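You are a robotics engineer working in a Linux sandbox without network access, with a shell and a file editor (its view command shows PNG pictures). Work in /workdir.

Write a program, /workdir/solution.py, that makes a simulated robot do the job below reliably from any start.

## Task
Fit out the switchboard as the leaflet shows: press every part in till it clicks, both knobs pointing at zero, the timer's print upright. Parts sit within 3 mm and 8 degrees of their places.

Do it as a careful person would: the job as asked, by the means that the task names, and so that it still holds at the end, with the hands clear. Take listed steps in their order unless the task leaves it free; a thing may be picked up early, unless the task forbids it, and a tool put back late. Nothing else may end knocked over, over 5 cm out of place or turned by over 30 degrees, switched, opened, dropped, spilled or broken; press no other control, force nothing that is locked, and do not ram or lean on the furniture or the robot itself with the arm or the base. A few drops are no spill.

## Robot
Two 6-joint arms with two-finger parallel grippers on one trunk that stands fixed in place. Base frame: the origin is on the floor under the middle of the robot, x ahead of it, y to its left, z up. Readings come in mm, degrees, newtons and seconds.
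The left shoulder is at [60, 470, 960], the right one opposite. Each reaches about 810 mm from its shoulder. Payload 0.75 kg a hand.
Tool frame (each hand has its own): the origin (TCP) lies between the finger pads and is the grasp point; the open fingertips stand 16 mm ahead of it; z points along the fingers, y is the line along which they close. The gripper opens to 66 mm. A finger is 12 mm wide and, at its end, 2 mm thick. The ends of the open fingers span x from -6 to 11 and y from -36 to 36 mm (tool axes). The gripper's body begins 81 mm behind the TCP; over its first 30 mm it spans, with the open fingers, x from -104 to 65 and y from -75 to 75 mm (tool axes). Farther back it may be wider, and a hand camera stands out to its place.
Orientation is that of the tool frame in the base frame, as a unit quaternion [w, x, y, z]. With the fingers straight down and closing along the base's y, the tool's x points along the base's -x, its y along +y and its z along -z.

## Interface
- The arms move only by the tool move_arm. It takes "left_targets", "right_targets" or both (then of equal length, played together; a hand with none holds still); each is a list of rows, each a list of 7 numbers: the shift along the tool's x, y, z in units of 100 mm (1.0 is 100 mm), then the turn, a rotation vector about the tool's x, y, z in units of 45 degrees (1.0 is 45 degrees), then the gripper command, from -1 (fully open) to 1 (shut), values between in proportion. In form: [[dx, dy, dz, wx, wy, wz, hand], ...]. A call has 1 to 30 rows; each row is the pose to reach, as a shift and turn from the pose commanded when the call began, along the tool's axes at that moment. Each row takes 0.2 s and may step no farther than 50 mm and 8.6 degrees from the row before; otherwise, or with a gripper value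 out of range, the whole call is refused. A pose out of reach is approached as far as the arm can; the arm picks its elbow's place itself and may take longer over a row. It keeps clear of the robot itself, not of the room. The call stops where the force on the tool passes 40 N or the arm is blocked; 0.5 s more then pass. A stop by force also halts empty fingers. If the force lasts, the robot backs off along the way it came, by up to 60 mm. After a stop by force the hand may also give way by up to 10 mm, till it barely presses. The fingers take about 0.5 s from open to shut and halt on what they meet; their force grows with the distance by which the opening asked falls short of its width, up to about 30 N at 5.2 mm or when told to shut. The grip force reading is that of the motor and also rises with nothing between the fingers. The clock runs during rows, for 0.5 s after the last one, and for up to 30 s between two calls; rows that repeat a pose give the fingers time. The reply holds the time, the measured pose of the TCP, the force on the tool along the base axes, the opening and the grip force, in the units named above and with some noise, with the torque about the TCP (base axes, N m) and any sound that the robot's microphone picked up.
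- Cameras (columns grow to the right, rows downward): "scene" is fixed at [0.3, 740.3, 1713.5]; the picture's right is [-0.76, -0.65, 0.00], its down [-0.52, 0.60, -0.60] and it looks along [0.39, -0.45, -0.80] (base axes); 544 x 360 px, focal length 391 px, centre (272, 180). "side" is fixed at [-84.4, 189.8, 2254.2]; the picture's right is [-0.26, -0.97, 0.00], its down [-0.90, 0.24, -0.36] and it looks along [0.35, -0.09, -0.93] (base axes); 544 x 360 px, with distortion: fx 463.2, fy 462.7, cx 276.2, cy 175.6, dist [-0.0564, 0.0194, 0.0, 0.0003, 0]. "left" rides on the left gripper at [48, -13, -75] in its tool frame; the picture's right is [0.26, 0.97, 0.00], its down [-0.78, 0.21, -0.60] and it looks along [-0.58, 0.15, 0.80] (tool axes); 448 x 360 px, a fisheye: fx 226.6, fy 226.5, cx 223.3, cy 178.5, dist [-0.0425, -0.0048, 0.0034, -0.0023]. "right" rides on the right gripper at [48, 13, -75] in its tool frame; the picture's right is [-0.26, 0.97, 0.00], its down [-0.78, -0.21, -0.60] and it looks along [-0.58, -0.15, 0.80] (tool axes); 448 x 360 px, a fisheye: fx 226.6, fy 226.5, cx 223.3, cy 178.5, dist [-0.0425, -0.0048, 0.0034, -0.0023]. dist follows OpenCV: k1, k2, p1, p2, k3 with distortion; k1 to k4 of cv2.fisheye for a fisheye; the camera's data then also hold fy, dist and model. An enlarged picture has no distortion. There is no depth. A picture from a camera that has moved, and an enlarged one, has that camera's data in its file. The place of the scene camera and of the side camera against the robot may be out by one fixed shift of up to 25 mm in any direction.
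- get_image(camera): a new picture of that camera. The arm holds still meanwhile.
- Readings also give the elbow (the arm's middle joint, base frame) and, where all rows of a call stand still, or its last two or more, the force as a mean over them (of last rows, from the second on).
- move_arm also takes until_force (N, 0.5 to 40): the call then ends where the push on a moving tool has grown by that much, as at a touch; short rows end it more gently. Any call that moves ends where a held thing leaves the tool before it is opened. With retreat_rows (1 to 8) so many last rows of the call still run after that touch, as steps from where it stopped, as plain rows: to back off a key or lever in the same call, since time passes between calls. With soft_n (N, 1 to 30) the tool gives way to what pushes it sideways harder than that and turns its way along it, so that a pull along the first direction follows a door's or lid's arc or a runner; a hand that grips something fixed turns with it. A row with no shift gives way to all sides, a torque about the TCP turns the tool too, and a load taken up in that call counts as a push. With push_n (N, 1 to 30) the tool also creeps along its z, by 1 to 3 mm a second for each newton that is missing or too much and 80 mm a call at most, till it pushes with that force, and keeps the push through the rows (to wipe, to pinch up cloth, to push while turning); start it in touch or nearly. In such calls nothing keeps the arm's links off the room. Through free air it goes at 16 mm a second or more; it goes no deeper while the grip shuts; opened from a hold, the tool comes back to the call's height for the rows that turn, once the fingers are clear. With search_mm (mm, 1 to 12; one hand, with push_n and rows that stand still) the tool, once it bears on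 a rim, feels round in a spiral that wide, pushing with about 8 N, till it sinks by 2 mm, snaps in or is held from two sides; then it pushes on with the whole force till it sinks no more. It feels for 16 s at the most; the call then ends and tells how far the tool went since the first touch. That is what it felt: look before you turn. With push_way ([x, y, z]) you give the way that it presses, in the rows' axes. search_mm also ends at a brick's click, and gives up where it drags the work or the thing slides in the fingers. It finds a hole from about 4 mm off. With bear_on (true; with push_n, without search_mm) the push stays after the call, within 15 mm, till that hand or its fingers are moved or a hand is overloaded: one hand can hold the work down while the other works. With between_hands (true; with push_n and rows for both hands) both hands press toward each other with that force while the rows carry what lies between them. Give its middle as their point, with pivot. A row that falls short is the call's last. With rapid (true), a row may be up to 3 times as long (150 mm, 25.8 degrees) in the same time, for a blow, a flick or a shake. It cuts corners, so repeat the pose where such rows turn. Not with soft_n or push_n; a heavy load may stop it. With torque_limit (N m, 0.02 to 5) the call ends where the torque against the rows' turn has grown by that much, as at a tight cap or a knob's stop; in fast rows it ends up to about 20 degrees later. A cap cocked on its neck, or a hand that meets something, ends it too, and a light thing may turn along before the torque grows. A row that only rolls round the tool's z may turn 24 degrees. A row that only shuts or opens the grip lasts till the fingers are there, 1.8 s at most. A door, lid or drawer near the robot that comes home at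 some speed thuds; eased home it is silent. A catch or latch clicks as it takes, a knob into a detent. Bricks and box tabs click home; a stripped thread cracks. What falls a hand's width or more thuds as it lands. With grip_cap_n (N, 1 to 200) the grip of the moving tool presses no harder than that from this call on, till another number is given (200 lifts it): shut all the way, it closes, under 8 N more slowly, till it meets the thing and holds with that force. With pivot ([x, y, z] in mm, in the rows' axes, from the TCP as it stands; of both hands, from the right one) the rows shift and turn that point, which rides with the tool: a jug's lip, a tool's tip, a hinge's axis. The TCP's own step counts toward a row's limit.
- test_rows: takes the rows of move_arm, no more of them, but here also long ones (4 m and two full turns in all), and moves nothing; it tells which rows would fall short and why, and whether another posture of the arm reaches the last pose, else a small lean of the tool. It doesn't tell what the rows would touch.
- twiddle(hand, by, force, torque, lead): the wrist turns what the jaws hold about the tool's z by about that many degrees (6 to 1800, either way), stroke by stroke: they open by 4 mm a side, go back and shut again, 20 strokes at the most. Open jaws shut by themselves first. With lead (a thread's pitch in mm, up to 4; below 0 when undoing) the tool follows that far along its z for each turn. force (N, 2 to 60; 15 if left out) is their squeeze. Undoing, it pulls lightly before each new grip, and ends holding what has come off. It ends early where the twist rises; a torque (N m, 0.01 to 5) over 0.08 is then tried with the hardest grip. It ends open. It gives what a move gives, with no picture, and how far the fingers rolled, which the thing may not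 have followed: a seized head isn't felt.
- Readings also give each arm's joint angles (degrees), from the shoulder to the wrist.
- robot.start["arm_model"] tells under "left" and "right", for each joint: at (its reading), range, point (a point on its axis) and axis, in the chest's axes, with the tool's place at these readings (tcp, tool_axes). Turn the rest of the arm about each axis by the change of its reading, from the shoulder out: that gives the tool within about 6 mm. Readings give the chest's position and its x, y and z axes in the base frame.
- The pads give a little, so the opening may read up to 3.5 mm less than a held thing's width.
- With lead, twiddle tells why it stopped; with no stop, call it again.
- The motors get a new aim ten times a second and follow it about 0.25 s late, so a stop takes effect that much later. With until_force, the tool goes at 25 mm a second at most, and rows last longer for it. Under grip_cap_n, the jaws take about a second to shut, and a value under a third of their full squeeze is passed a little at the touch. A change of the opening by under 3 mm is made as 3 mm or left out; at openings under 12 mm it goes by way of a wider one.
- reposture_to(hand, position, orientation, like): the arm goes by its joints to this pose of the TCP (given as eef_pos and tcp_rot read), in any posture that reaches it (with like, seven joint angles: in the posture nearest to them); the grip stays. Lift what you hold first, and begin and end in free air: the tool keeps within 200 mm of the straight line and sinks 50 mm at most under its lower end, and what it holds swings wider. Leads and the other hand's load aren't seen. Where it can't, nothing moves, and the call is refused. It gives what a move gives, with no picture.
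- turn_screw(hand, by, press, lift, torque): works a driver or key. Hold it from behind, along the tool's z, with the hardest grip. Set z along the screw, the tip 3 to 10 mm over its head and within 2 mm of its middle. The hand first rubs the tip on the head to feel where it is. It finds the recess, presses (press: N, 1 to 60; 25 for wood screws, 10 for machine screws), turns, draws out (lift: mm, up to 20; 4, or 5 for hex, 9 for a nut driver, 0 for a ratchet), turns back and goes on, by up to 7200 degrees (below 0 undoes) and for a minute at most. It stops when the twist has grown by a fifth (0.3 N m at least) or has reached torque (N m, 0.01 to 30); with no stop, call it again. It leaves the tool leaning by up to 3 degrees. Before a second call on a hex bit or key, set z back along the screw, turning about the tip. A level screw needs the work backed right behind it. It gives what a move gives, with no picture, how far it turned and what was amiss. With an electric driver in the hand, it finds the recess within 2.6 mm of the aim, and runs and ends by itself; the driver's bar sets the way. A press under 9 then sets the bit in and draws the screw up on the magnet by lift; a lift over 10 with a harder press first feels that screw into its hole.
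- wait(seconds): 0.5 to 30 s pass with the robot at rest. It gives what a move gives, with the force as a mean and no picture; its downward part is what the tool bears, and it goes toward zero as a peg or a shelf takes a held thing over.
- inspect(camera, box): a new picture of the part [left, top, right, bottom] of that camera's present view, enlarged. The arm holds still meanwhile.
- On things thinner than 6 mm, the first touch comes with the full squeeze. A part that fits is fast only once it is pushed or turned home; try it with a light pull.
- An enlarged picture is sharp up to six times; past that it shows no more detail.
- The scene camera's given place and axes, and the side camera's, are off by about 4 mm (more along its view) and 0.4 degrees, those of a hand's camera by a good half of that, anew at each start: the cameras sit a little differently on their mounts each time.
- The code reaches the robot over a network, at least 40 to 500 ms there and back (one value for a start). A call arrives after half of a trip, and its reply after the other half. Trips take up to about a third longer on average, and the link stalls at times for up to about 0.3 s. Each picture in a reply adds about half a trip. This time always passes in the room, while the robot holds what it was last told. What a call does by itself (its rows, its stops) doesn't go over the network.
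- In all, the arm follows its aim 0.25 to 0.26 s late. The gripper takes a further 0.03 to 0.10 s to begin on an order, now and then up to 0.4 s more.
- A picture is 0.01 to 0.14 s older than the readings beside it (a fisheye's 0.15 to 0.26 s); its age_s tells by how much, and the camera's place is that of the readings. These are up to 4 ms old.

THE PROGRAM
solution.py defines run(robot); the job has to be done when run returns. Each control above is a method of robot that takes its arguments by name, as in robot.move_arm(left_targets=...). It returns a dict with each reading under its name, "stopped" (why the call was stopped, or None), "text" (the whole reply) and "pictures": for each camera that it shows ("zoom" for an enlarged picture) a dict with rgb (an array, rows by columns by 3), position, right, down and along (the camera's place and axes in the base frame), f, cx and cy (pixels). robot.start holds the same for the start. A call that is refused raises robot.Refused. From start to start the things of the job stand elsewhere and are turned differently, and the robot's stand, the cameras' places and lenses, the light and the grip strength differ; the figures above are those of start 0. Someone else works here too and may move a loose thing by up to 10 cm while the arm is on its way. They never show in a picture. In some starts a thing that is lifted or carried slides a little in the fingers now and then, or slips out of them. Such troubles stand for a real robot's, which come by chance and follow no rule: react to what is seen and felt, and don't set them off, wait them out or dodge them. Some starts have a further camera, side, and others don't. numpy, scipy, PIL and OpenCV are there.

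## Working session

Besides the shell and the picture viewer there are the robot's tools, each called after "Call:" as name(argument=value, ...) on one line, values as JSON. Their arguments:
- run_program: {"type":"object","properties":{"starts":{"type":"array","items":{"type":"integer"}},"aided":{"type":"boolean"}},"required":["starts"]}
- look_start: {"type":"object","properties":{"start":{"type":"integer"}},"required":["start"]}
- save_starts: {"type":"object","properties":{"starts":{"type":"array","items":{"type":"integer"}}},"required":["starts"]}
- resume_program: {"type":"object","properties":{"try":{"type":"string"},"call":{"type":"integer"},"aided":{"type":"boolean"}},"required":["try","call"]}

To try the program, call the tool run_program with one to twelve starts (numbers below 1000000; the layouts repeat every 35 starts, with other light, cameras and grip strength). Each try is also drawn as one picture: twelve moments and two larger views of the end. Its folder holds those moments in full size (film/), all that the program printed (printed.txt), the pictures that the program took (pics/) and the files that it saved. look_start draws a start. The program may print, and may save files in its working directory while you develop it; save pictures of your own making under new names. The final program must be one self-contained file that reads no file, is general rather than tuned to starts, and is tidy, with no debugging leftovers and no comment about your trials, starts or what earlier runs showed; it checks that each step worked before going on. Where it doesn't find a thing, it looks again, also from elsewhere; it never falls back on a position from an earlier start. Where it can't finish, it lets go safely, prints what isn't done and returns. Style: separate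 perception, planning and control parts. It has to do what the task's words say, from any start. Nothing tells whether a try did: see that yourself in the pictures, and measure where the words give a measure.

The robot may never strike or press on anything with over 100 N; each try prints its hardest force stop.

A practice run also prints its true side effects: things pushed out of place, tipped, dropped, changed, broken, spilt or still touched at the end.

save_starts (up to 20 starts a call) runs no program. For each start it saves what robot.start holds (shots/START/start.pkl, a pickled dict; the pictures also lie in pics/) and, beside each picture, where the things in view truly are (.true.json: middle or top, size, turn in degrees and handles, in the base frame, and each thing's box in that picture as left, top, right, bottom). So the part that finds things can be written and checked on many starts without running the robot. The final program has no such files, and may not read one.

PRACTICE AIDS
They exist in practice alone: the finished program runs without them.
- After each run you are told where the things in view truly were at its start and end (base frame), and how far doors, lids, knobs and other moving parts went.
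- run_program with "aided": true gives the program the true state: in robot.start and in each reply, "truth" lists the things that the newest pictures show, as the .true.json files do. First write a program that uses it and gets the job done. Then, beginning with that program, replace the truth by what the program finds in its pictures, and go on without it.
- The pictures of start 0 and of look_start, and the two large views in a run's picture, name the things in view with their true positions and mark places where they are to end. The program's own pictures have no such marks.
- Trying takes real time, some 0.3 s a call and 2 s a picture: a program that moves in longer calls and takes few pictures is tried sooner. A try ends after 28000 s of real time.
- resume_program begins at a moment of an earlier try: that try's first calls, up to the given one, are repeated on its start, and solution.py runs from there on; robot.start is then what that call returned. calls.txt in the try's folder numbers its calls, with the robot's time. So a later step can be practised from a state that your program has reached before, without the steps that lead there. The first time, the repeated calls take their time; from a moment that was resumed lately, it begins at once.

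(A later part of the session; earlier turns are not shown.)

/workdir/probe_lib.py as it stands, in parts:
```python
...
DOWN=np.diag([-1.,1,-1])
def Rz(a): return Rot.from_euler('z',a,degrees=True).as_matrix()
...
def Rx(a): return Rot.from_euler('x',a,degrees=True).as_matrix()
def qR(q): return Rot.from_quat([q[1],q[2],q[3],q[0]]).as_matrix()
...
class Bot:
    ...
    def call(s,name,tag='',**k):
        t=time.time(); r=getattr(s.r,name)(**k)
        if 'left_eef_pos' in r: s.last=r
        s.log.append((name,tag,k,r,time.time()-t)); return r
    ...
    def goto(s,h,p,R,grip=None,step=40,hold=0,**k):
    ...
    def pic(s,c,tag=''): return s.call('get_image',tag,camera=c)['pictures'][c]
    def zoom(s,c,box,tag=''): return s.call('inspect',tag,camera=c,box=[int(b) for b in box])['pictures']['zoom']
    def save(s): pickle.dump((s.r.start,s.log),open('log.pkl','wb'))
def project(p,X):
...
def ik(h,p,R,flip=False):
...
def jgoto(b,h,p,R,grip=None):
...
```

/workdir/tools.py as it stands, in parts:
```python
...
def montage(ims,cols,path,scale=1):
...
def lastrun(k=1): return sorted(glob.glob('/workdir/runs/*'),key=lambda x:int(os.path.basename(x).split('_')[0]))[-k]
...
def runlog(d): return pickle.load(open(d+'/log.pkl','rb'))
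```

View /workdir/v/a.png

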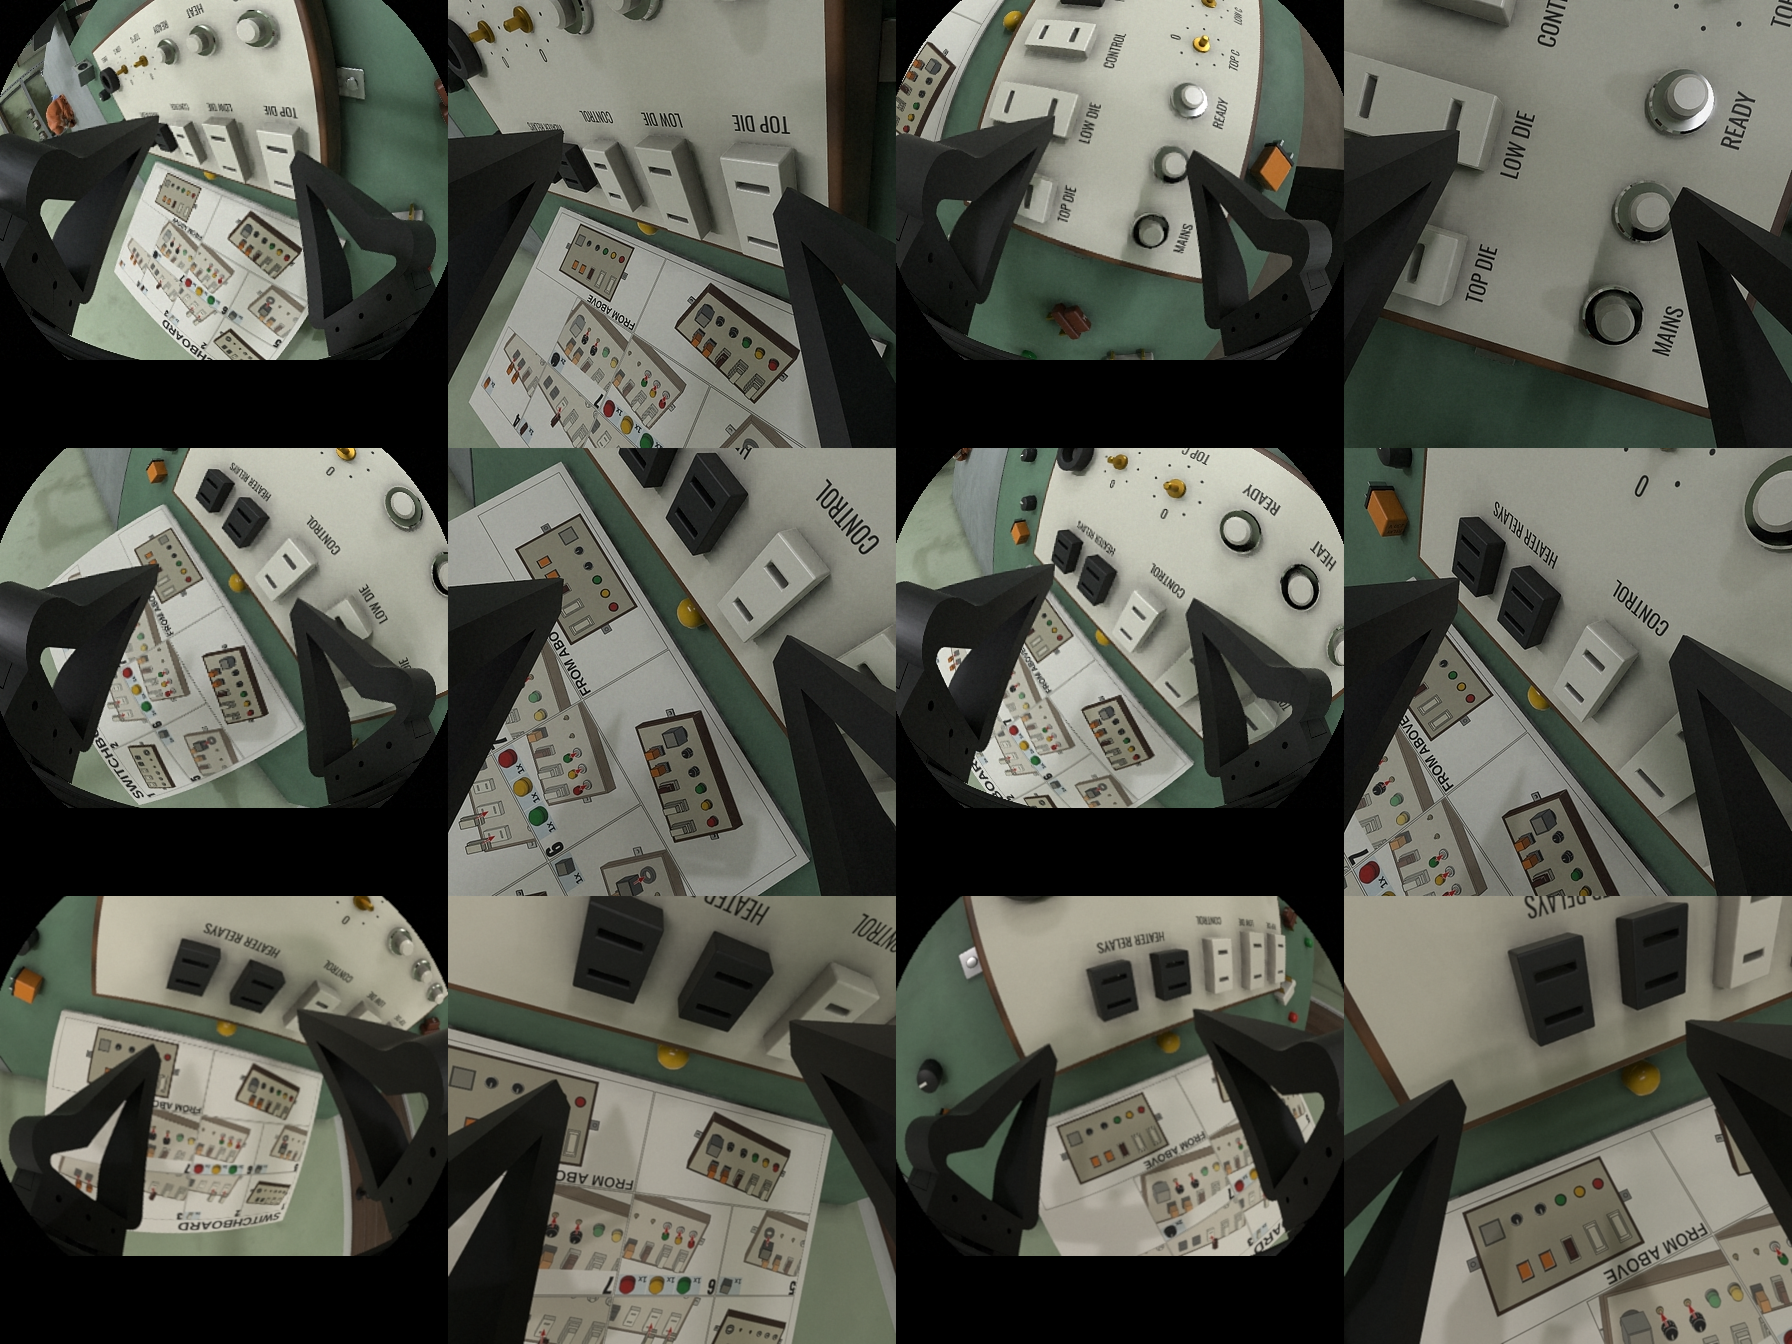

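```bash
cd /workdir; mkdir -p src; cat > src/a_geom.py <<'E'
import itertools

import cv2
import numpy as np
from scipy.spatial.transform import Rotation


# ======================================================================================
# Geometry.  Lengths are mm, angles degrees, poses 4x4 matrices.
# ======================================================================================

def unit(v):
    return v / np.maximum(np.linalg.norm(v, axis=-1, keepdims=True), 1e-9)


def pose(at=(0, 0, 0), axes=np.eye(3)):
    T = np.eye(4)
    T[:3, :3], T[:3, 3] = axes, at
    return T


def shift(x, y, z):
    return pose((x, y, z))


def turn(axis, degrees):
    i, j = {"x": (1, 2), "y": (2, 0), "z": (0, 1)}[axis]
    c, s = np.cos(np.radians(degrees)), np.sin(np.radians(degrees))
    T = np.eye(4)
    T[i, i], T[i, j], T[j, i], T[j, j] = c, -s, s, c
    return T


def inverse(T):
    return pose(-T[:3, :3].T @ T[:3, 3], T[:3, :3].T)


def apply(T, points):
    return np.asarray(points, float) @ T[:3, :3].T + T[:3, 3]


def step_pose(step):
    """The pose for a shift and a rotation vector, given as six numbers."""
    return pose(step[:3], cv2.Rodrigues(np.radians(np.asarray(step[3:], float)))[0])


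def pose_step(T):
    return np.r_[T[:3, 3], Rotation.from_matrix(T[:3, :3]).as_rotvec(degrees=True)]


def gap(A, B):
    """Distance and angle between two poses."""
    step = pose_step(inverse(A) @ B)
    return np.linalg.norm(step[:3]), np.linalg.norm(step[3:])


def heading(v):
    return np.degrees(np.arctan2(v[1], v[0]))


def wrap(degrees, period=360.0):
    return (degrees + period / 2) % period - period / 2


E
cat > src/b_shape.py <<'E'
class Shape:
    """A rigid thing made of rounded boxes, upright cylinders and dark marks on top faces.

    boxes: (middle, size, rounding); cylinders: (x, y, radius, bottom, top, rounding);
    patches: (middle, size, sign) and discs: (middle, radius, sign) are flat, and darker (sign 1)
    or lighter (sign -1) than what is round them.
    """

    def __init__(self, boxes=(), cylinders=(), patches=(), discs=(), spacing=2.0):
        self.boxes = [(np.array(c, float), np.array(s, float) / 2, r) for c, s, r in boxes]
        self.cylinders = list(cylinders)
        self.spacing = spacing
        ridges = [e for box in self.boxes for e in self._box_ridges(*box)]
        ridges += [e for cylinder in self.cylinders for e in self._rims(*cylinder)]
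        self.ridges = [np.concatenate(column) for column in zip(*ridges)]
        marks = [e for patch in patches for e in self._patch_edges(*patch)]
        marks += [self._disc_edge(*disc) for disc in discs]
        self.marks = [np.concatenate(column) for column in zip(*marks)]

    def _along(self, half):
        n = int(np.clip(np.sqrt(half * 8) / self.spacing * 2, 2, 60))
        return ((np.arange(n) + 0.5) / n * 2 - 1)[:, None] * half

    def _round(self, radius):
        n = int(np.clip(np.sqrt(radius) * 16 / self.spacing, 8, 60))
        angle = (np.arange(n) + 0.5) / n * 2 * np.pi
        return np.c_[np.cos(angle), np.sin(angle), 0 * angle]

    def _box_ridges(self, middle, half, r):
        axes = np.eye(3)
        for k, si, sj in itertools.product(range(3), (-1, 1), (-1, 1)):
            i, j = (k + 1) % 3, (k + 2) % 3
            core = middle + si * (half[i] - r) * axes[i] + sj * (half[j] - r) * axes[j]
            core = core + self._along(half[k] - r) * axes[k]
            ones = np.ones((len(core), 1))
            yield core, ones * si * axes[i], ones * sj * axes[j], ones * r

    def _rims(self, x, y, radius, bottom, top, r):
        out = self._round(radius)
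        ones = np.ones((len(out), 1))
        for z, way, rounding in ((top, 1, r), (bottom, -1, 0.0)):
            core = np.array([x, y, z - way * rounding]) + out * (radius - rounding)
            yield core, out, ones * [0, 0, way], ones * rounding

    def _patch_edges(self, middle, size, sign):
        axes = np.eye(3)
        for i, way in itertools.product(range(2), (-1, 1)):
            at = middle + way * size[i] / 2 * axes[i] + self._along(size[1 - i] / 2) * axes[1 - i]
            yield at, np.ones((len(at), 1)) * way * sign * axes[i]

    def _disc_edge(self, middle, radius, sign):
        out = self._round(radius)
        return middle + out * radius, out * sign

    def outline(self, eye):
        """Edge points as seen from eye: (points, tangents, outward directions, kind, seen).

        Kind 0 is a silhouette, 1 a crease between two faces, 2 a mark that is lighter outward.
        """
        parts = []
        if self.ridges:
            core, a, b, r = self.ridges
            ray = eye - core
            da, db = (ray * a).sum(1, keepdims=True), (ray * b).sum(1, keepdims=True)
            crease = (da > 0) & (db > 0)
            out = unit(np.where(crease, a + b, a * np.abs(db) + b * np.abs(da)))
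            grazing = np.minimum(da, db) < 0.08 * np.linalg.norm(ray, axis=1, keepdims=True)
            sharp = ~crease | ((r < 1.1) & ~grazing)
            seen = ((da > 0) | (db > 0)) & sharp
            parts.append((core + r * out, np.cross(a, b), out, crease[:, 0] * 1, seen[:, 0]))
        for x, y, radius, bottom, top, r in self.cylinders:
            z = self._along((top - r - bottom) / 2) + (top - r + bottom) / 2
            flat = (eye - [x, y, 0]) * [1, 1, 0]
            cos = min(radius / max(np.linalg.norm(flat), 1e-6), 1.0)
            for way in (-1, 1):
                out = unit(flat) * cos + way * np.sqrt(1 - cos ** 2) * np.cross([0, 0, 1], unit(flat))
                ones = np.ones((len(z), 1))
                parts.append((np.array([x, y, 0]) + radius * out + z * [0, 0, 1], ones * [0, 0, 1],
                              ones * out, np.zeros(len(z), int),
                              np.full(len(z), cos < 1 and top - r - bottom > 4)))
        if self.marks:
            at, out = self.marks
            parts.append((at, np.cross([0, 0, 1], out), out, np.full(len(at), 2),
                          unit(eye - at)[:, 2] > 0.25))
        return [np.concatenate(column) for column in zip(*parts)]

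    def hides(self, eye, points, grow=0.0):
        """Which of the points this shape covers, seen from eye."""
        ray = points - eye
        ray = np.where(np.abs(ray) < 1e-9, 1e-9, ray)
        covered = np.zeros(len(points), bool)
        for middle, half, r in self.boxes:
            half = half + grow - 0.3 * r
            a, b = (middle - half - eye) / ray, (middle + half - eye) / ray
            near, far = np.minimum(a, b).max(1), np.maximum(a, b).min(1)
            covered |= (near < far) & (near < 1) & (far > 0)
        for x, y, radius, bottom, top, r in self.cylinders:
            flat, off = ray[:, :2], eye[:2] - [x, y]
            aa, bb = (flat ** 2).sum(1), flat @ off
            root = bb ** 2 - aa * (off @ off - (radius + grow - 0.3 * r) ** 2)
            width = np.sqrt(np.maximum(root, 0))
            a, b = (bottom - grow - eye[2]) / ray[:, 2], (top + grow - 0.3 * r - eye[2]) / ray[:, 2]
            near = np.maximum((-bb - width) / aa, np.minimum(a, b))
            far = np.minimum((-bb + width) / aa, np.maximum(a, b))
            covered |= (root > 0) & (near < far) & (near < 1) & (far > 0)
        return covered

    def distance(self, points):
        """Distance of each point from the shape, below zero inside it."""
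        best = np.full(len(points), np.inf)
        offsets = [np.abs(points - middle) - half for middle, half, _ in self.boxes]
        offsets += [np.c_[np.hypot(points[:, 0] - x, points[:, 1] - y) - radius,
                          np.abs(points[:, 2] - (top + bottom) / 2) - (top - bottom) / 2]
                    for x, y, radius, bottom, top, _ in self.cylinders]
        for d in offsets:
            best = np.minimum(best, np.linalg.norm(np.maximum(d, 0), axis=1) + np.minimum(d.max(1), 0))
        return best


E
cat > src/c_view.py <<'E'
class View:
    """One picture with its lens and its camera's pose."""

    def __init__(self, picture):
        self.rgb = np.asarray(picture["rgb"])
        self.model, self.dist = picture.get("model"), picture.get("dist")
        self.focal = np.array([picture["f"], picture.get("fy", picture["f"])], float)
        self.centre = np.array([picture["cx"], picture["cy"]], float) - 0.5
        axes = np.array([picture["right"], picture["down"], picture["along"]], float).T
        self.pose = pose(picture["position"], Rotation.from_matrix(axes).as_matrix())
        self.tone = cv2.GaussianBlur(np.sqrt(self.rgb.astype(np.float32) / 255), (0, 0), 0.7)

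    def pixels(self, points):
        """Pixels of points that are given in the camera's axes."""
        if self.model == "fisheye":
            r = np.maximum(np.hypot(points[:, 0], points[:, 1]), 1e-9)
            angle = np.minimum(np.arctan2(r, points[:, 2]), 1.4)
            bent = angle * (1 + sum(k * angle ** (2 * i + 2) for i, k in enumerate(self.dist)))
            flat = points[:, :2] * (bent / r)[:, None]
        else:
            flat = points[:, :2] / np.maximum(points[:, 2:], 1e-3)
            if self.dist is not None:
                k1, k2, p1, p2, k3 = self.dist
                x, y = flat.T
                r2 = np.minimum(x * x + y * y, 2.0)
                flat = flat * (1 + r2 * (k1 + r2 * (k2 + r2 * k3)))[:, None] + np.c_[
                    2 * p1 * x * y + p2 * (r2 + 2 * x * x), p1 * (r2 + 2 * y * y) + 2 * p2 * x * y]
        return flat * self.focal + self.centre

    def shows(self, points, border=3):
        """Which points (camera's axes) fall inside the picture."""
        uv = self.pixels(points)
        size = np.array(self.rgb.shape[1::-1])
        inside = ((uv > border) & (uv < size - 1 - border)).all(1) & (points[:, 2] > 10)
        if self.model == "fisheye":
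            inside &= np.linalg.norm(uv - self.centre, axis=1) < 0.495 * size[0] - border
        return inside

    def sample(self, image, uv):
        uv = uv.astype(np.float32)
        return cv2.remap(image, uv[..., 0], uv[..., 1], cv2.INTER_LINEAR, borderMode=cv2.BORDER_REPLICATE)


class EdgeMatch:
    """The edges of a picture that lie near a shape's outline, for one guess of its pose."""

    def __init__(self, view, shape, seen_at, reach, covered=None):
        eye = inverse(seen_at)[:3, 3]
        points, tangents, outward, kind, seen = shape.outline(eye)
        self.index = np.flatnonzero(seen & view.shows(apply(seen_at, points)))
        self.index = self.index[~shape.hides(eye, points[self.index], grow=-0.15)]
        if covered is not None and len(self.index):
            self.index = self.index[~covered(apply(seen_at, points[self.index]))]
        points, tangents, outward, kind = (a[self.index] for a in (points, tangents, outward, kind))
        self.points, self.kind, self.view, self.seen_at = points, kind, view, seen_at
        self.count = len(points)
        if not self.count:
            return
        self.uv = self._pixels(points)
        along = unit(self._pixels(points + 0.1 * tangents) - self.uv)
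        self.normal = along[:, ::-1] * [1, -1]
        outward = self._pixels(points + 0.1 * outward) - self.uv
        self.normal *= np.where((outward * self.normal).sum(1) < 0, -1, 1)[:, None]
        self._find_edges(along, int(np.ceil(reach)) + 1)
        self.slope = np.stack([((self._pixels(apply(step_pose(0.01 * e), points)) - self.uv)
                                * self.normal).sum(1) / 0.01 for e in np.eye(6)], 1)

    def _pixels(self, points):
        return self.view.pixels(apply(self.seen_at, points))

    def _find_edges(self, along, reach):
        steps = np.arange(-reach - 0.5, reach + 1)
        line = self.uv[:, None] + steps[None, :, None] * self.normal[:, None]
        profile = sum(self.view.sample(self.view.tone, line + s * along[:, None]) for s in (-1.5, 0, 1.5)) / 3
        change = np.diff(profile, axis=1)
        grey = change.mean(2)
        hue = np.linalg.norm(change - grey[..., None], axis=2)
        response = np.where(self.kind[:, None] == 2, np.maximum(grey, 0), np.hypot(grey, 1.5 * hue))
        before, middle, after = response[:, :-2], response[:, 1:-1], response[:, 2:]
        peak = (middle > before) & (middle >= after)
        strength = np.where(peak, middle ** 2 / (middle ** 2 + 0.015 ** 2), 0)
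        offset = np.arange(1 - reach, reach) + np.clip(
            0.5 * (before - after) / np.minimum(before - 2 * middle + after, -1e-9), -0.5, 0.5)
        best = np.argsort(-np.where(peak, middle, 0), axis=1)[:, :4]
        self.offset = np.take_along_axis(offset, best, 1)
        self.strength = np.take_along_axis(strength, best, 1)

    def pull(self, step, sigma):
        """Each point's offset to its edge and its weight, once the shape has moved by step."""
        miss = self.offset - (self.slope @ step)[:, None]
        weight = self.strength * np.exp(-0.5 * (miss / sigma) ** 2)
        total = weight.sum(1)
        offset = (weight * self.offset).sum(1) / np.maximum(total, 1e-12)
        return offset, total / (total + 0.15) * np.where(self.kind == 1, 0.4, 1.0)

    def support(self, sigma=1.0):
        """The share of the outline that lies on an edge."""
        if not self.count:
            return 0.0
        near = (self.strength * np.exp(-0.5 * (self.offset / sigma) ** 2)).max(1)
        return np.average(near, weights=np.where(self.kind == 1, 0.3, 1.0))


def fit_shape(sights, shape, guess, slack, reaches=(10, 5, 3, 2)):
    """Lay a shape's outline on the edges in some pictures.

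    sights: (view, camera's pose, covered) each; slack: how far the guess may be off, along and about
    the shape's own axes.  Gives the pose, the share of outline found and the pose's spread.
    """
    T, prior = guess, np.diag(1 / np.asarray(slack, float) ** 2)
    normal = prior
    for reach in reaches:
        matches = [EdgeMatch(view, shape, inverse(camera) @ T, reach, covered)
                   for view, camera, covered in sights]
        matches = [m for m in matches if m.count]
        moved, step = pose_step(inverse(guess) @ T), np.zeros(6)
        for sigma in np.geomspace(reach / 2, max(reach / 5, 0.7), 6):
            normal, rhs = prior.copy(), -prior @ moved
            for m in matches:
                offset, weight = m.pull(step, sigma)
                weighted = m.slope.T * weight / (2 * sigma) ** 2
                normal += weighted @ m.slope
                rhs += weighted @ offset
            step = np.linalg.solve(normal, rhs)
        T = T @ step_pose(step)
    matches = [EdgeMatch(view, shape, inverse(camera) @ T, 3, covered) for view, camera, covered in sights]
    count = sum(m.count for m in matches)
    support = sum(m.support() * m.count for m in matches) / count if count > 12 else 0.0
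    return T, support, np.linalg.inv(normal)


E
cat > dev.py <<'E'
import sys; sys.path.insert(0,'/workdir')
from tools import *
np.set_printoptions(precision=2,suppress=True,linewidth=200)
for f in ('a_geom','b_shape','c_view'): exec(open(f'/workdir/src/{f}.py').read())
def draw(view,shape,seen_at,im=None,s=2,covered=None,col=None):
    if im is None: im=cv2.resize((255*(view.rgb/255)**.7).astype(np.uint8),None,fx=s,fy=s,interpolation=cv2.INTER_CUBIC)
    m=EdgeMatch(view,shape,seen_at,3,covered)
    if m.count:
        near=(m.strength*np.exp(-.5*m.offset**2)).max(1)
        for uv,n in zip(m.uv,near):
            cv2.circle(im,tuple(np.round(((uv+.5)*s-.5)*16).astype(int)),16,col or ((0,255,0) if n>.4 else (255,0,0)),-1,cv2.LINE_AA,4)
    return im
E
cat > t2.py <<'E'
from dev import *
P0=dict(fx=206,fy=330,H=38,rim=5,rr=2.,sx=58,s1=137,s2=77,s3=17,s4=-38,s5=-88,fl=66,fw=30,fh=14,sl=52,sw=26,sh=14,rl=40,rw=28,rh=11,
 fb=18,fsl=4.4,fsw=16.5,sb=13,ssl=4.4,ssw=12.5,rb=9,rsl=4.4,rsw=18,lx=-49,l1=136,l2=88,l3=40,lr=7,lh=16,br=13,bh=3,kx=-49,k1=-10,k2=-66,kr=3,kh=18,cr=7,ch=3,dr=19,dd=1.1,tx=-43,ty=-123,tr=21,th=12,ti=12.5)
def board(p):
    g=type('G',(),p)
    B=[((0,0,-g.H/2-.5),(g.fx+2*g.rim,g.fy+2*g.rim,g.H-1),g.rr)]; C=[]; Pt=[((0,0,0),(g.fx,g.fy),-1)]; D=[]
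    for y,l,w,h,b,sl,sw in ((g.s1,g.fl,g.fw,g.fh,g.fb,g.fsl,g.fsw),(g.s2,g.fl,g.fw,g.fh,g.fb,g.fsl,g.fsw),(g.s3,g.sl,g.sw,g.sh,g.sb,g.ssl,g.ssw),(g.s4,g.rl,g.rw,g.rh,g.rb,g.rsl,g.rsw),(g.s5,g.rl,g.rw,g.rh,g.rb,g.rsl,g.rsw)):
        B.append(((g.sx,y,h/2),(l,w,h),.3)); Pt+=[((g.sx+s*b,y,h),(sl,sw),1) for s in (-1,1)]
    for y in (g.l1,g.l2,g.l3): C+=[(g.lx,y,g.lr,g.bh,g.lh,1.),(g.lx,y,g.br,0,g.bh,.3)]
    for y in (g.k1,g.k2):
        C+=[(g.kx,y,g.kr,g.ch,g.kh,.5),(g.kx,y,g.cr,0,g.ch,.3)]
        D+=[((g.kx+g.dr*np.cos(a),y+g.dr*np.sin(a),0),g.dd,1) for a in np.radians(np.arange(45,360,45))]
    C.append((g.tx,g.ty,g.tr,0,g.th,.5)); D.append(((g.tx,g.ty,g.th),g.ti,-1))
    return Shape(B,C,Pt,D)
if __name__=='__main__':
    S=board(P0); ims=[]
    for d,c in (('runs/006_start3',[465,-28,778]),('runs/006_start8',[455,-42,778])):
      st,L=runlog(d)
      for n,tag,kw,r,t in L:
        if tag=='board':
            v=View(r['pictures']['zoom']); best=None
            for dx in range(-24,25,12):
              for dy in range(-24,25,12):
                T,s,_=fit_shape([(v,v.pose,None)],S,shift(c[0]+dx,c[1]+dy,c[2]),[20,20,20,.5,.5,5])
                if best is None or s>best[1]: best=T,s
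            print(pose_step(best[0]),best[1]); ims.append(draw(v,S,inverse(v.pose)@best[0]))
    montage(ims,2,'v/a.png',.85)
E
time python3 t2.py
```

```text
[457.77 -55.18 789.83   0.31   1.96  -0.02] 0.7057734963412011
[457.67   9.67 797.35  -0.21   0.96   0.3 ] 0.35942105438372257
[453.16 -69.74 790.09   1.14  -1.35  -0.2 ] 0.7076306322750915
[449.07 -13.04 796.02  -0.88   0.72   0.01] 0.34898568349923076
real	0m6.569s
user	0m6.360s
sys	0m0.192s
```

View /workdir/v/a.png

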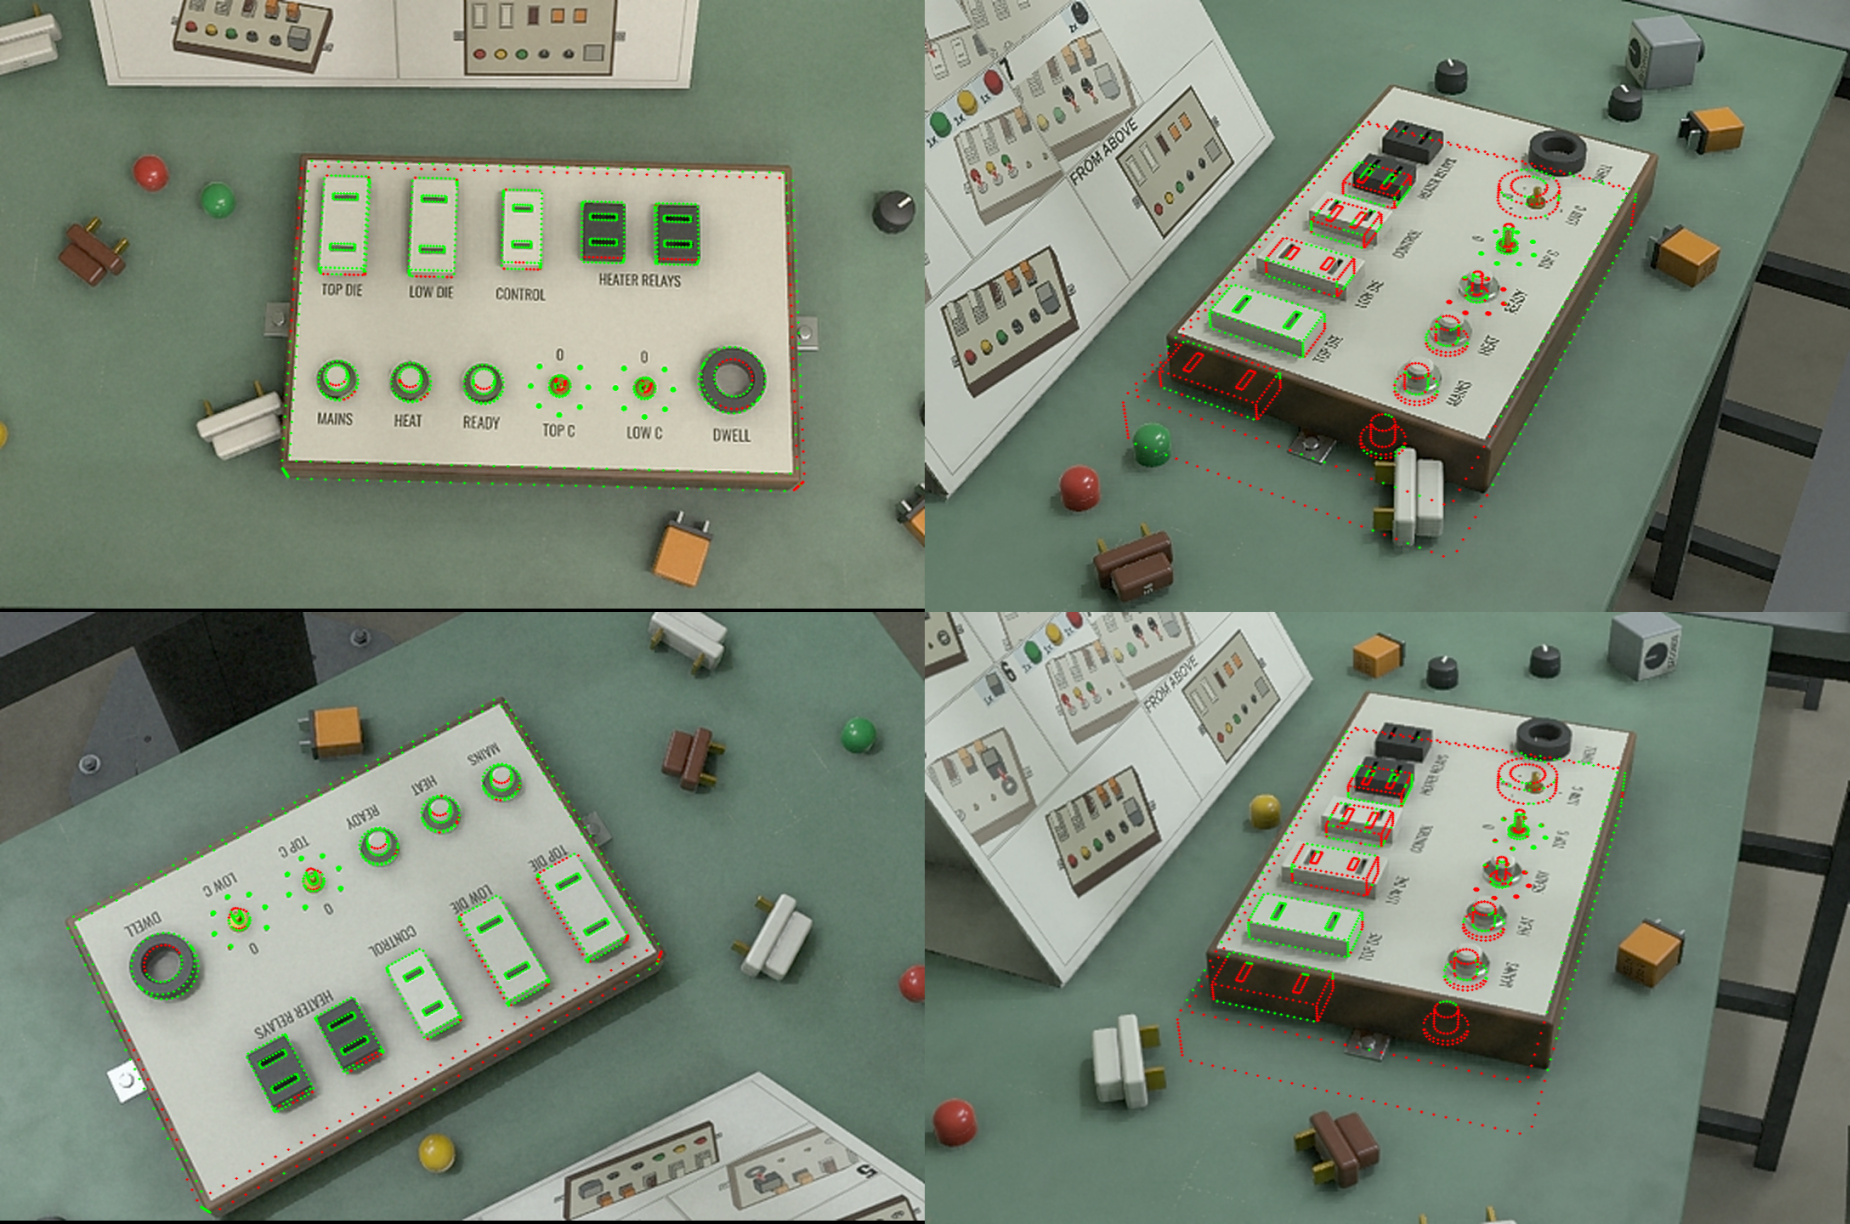

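```bash
cd /workdir; cat probe_lib.py > solution.py; cat >> solution.py <<'E'
def run(robot):
    b=Bot(robot); rng=np.random.default_rng(1)
    try:
        jgoto(b,'right',[200,-750,1050],DOWN@Rz(60))
        p=b.pic('scene'); C=p['position']
        h='left'
        for name in ('x','y','-x','-y'):
            best=None
            for P in ([420,300,980],[400,330,1000],[450,280,950]):
              P=np.array(P,float); v=C-P; v/=np.linalg.norm(v)
              for a in range(0,360,10):
                e=np.cross(v,[0,0,1]); e/=np.linalg.norm(e); f=np.cross(v,e); z=e*np.cos(np.radians(a))+f*np.sin(np.radians(a))
                s=-1 if name[0]=='-' else 1
                R=np.array([s*v,np.cross(z,s*v),z]).T if name[-1]=='x' else np.array([np.cross(s*v,z),s*v,z]).T
                q=ik(h,P,R)
                if q is None or z[2]>-.2: continue
                c=abs(q[3])+abs(q[4]-50)+z[2]*60
                if best is None or c<best[0]: best=c,P,R
            _,P,R=best
            jgoto(b,h,P,R,-1)
            for g in (-1,1):
                b.goto(h,*b.pose(h),grip=g,hold=4)
                P,R=b.pose(h)
                u=project(p,P-R[:,2]*70)[0]; b.zoom('scene',[u[0]-180,u[1]-120,u[0]+180,u[1]+120],name)
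                u=project(p,P-R[:,2]*25)[0]; b.zoom('scene',[u[0]-90,u[1]-60,u[0]+90,u[1]+60],name+'tip')
        for h,gg in (('left',1),('right',-1)):
            jgoto(b,h,[450,gg*50,870],Rx(-gg*25)@Rz(-gg*90)@DOWN)
            for g in (-1,-.5,0,.5,1):
                b.goto(h,*b.pose(h),grip=g,hold=5)
                b.pic(h,'fing'); b.zoom(h,[130,70,320,260],'fingz')
            jgoto(b,h,[400,gg*300,950],DOWN)
    finally: b.save()
E
```

```text
(no output)
```

Call:
run_program(starts=[8])

```text
start 8: the program ran to its end; ended at 84 s after 65 calls; force stops 0; side effects: none; picture: runs/008_start8/film.png
truly, at the start (base frame, mm): porcelain fuse middle [584.0, 191.0, 752.0], turned 30.0 degrees; porcelain fuse middle [361.0, 265.0, 752.0], turned 116.0 degrees; small fuse middle [445.0, 217.0, 750.0], turned -137.0 degrees; relay middle [300.0, -2.0, 751.0], turned 67.0 degrees; relay middle [584.0, -334.0, 751.0], turned 64.0 degrees; timer middle [367.0, -404.0, 762.0], turned -45.0 degrees; red lamp lens middle [660.0, 262.0, 750.0], turned -117.0 degrees; yellow lamp lens middle [599.0, -80.0, 750.0], turned 22.0 degrees; green lamp lens middle [488.0, 332.0, 750.0], turned -147.0 degrees; heat knob middle [524.0, -321.0, 750.0], turned 179.0 degrees; heat knob middle [443.0, -367.0, 750.0], turned -161.0 degrees
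truly, at the end (base frame, mm): porcelain fuse middle [584.0, 191.0, 752.0], turned 30.0 degrees; porcelain fuse middle [361.0, 265.0, 752.0], turned 116.0 degrees; small fuse middle [445.0, 217.0, 750.0], turned -137.0 degrees; relay middle [300.0, -2.0, 751.0], turned 67.0 degrees; relay middle [584.0, -334.0, 751.0], turned 64.0 degrees; timer middle [367.0, -404.0, 762.0], turned -45.0 degrees; red lamp lens middle [660.0, 262.0, 750.0], turned -117.0 degrees; yellow lamp lens middle [599.0, -80.0, 750.0], turned 22.0 degrees; green lamp lens middle [488.0, 332.0, 750.0], turned -147.0 degrees; heat knob middle [524.0, -321.0, 750.0], turned 179.0 degrees; heat knob middle [443.0, -367.0, 750.0], turned -161.0 degrees; switchboard leaflet middle [740.0, -82.0, 873.0], turned -93.0 degrees
left err [0.7 0.5 0.3] [ 0.18  0.05 -0.06] F [-6.5, 6.0, -0.9] None [] 0.71 9.5
left err [0.2 0.  0.1] [-0.03  0.03 -0.09] F [-3.5, 2.9, -0.4] None [] 0.97 12.1
left err [0.3 0.5 0. ] [ 0.17 -0.28  0.15] F [-0.1, 1.0, 1.1] None [] 0.83 17.4
left err [ 0.5  0.7 -0.1] [-0.02  0.06  0.15] F [-0.7, 0.7, 1.5] None [] 0.92 20.0
left err [-0.1 -0.1 -0.3] [0.06 0.03 0.18] F [0.3, -0.6, 1.7] None [] 0.8 25.3
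left err [ 0.1 -0.1 -0.1] [0. 0. 0.] F [-5.0, 4.3, -1.4] None [] 0.92 28.1
left err [-0.1  0.  -0.1] [ 0.02 -0.06 -0.15] F [-0.5, -0.3, 0.5] None [] 0.71 38.7
left err [-0.1  0.1  0.1] [0.09 0.12 0.04] F [-1.4, 0.3, 0.0] None [] 0.97 41.3
left err [ 0.9 -2.4  0.7] [-0.59 -0.01  0.34] F [-8.1, 7.1, -1.2] None [] 0.91 47.8
left err [ 0.1 -0.3  0. ] [0. 0. 0.] F [-4.0, 3.5, 0.7] None [] 0.9 50.4
left err [ 0.2 -0.4 -0.1] [ 0.08 -0.08  0.02] F [-3.3, 3.0, 1.5] None [] 0.93 53.0
left err [ 0.1 -0.2 -0.1] [0. 0. 0.] F [-3.6, 3.7, 0.7] None [] 0.92 55.6
left err [-0.1 -0.1 -0.4] [0. 0. 0.] F [0.2, 0.8, 1.4] None [] 0.91 58.2
right err [ 0.2  0.8 -0.5] [ 0.06 -0.1   0.06] F [-8.6, -7.8, 1.1] None [] 0.89 69.8
right err [0.9 1.1 0.5] [ 0.1  -0.13  0.22] F [-3.5, -3.0, 1.3] None [] 0.93 72.3
right err [ 0.   0.2 -0.2] [0. 0. 0.] F [-2.8, -4.2, 2.0] None [] 0.9 75.0
right err [ 0.   0.3 -0.2] [0. 0. 0.] F [-3.6, -4.2, 1.5] None [] 0.96 77.5
right err [-0.2  0.  -0.1] [0. 0. 0.] F [-1.9, -1.7, 0.0] None [] 0.79 80.0
```

```bash
cd /workdir; cat > t3.py <<'E'
from dev import *
from probe_lib import qR
st,L=runlog(lastrun()); ims=[]
for n,tag,kw,r,t in L:
    if 'left_eef_pos' in r: last=r
    if tag in('x','y','xtip','ytip','-y','-xtip') and (last['left_opening']>30 or tag in ('xtip','-xtip')):
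        v=View(r['pictures']['zoom']); T=inverse(v.pose)@pose(last['left_eef_pos'],qR(last['left_tcp_rot']))
        s,W,z0=(5,60,-95) if 'tip' in tag else (2,150,-250)
        a,z=np.meshgrid(np.arange(600)/s-W,np.arange(620)/s+z0)
        X=np.stack([0*a,a,z] if 'x' in tag else [a,0*a,z],-1).reshape(-1,3)
        im=v.sample(v.rgb,v.pixels(apply(T,X)).reshape(620,600,2)); im=(255*(im/255)**.5).astype(np.uint8)
        g=10 if 'tip' in tag else 50
        for k in range(-300,300,g):
            cv2.line(im,(int((k+W)*s),0),(int((k+W)*s),620),(255,0,0) if k==0 else (0,120,255),1); cv2.line(im,(0,int((k-z0)*s)),(600,int((k-z0)*s)),(255,0,0) if k==0 else (0,120,255),1)
        cv2.putText(im,tag+' %.0f'%last['left_opening'],(5,20),0,.7,(255,255,0),2); ims.append(im)
montage(ims[:9],3,'v/a.png')
E
python3 t3.py
```

```text
(no output)
```

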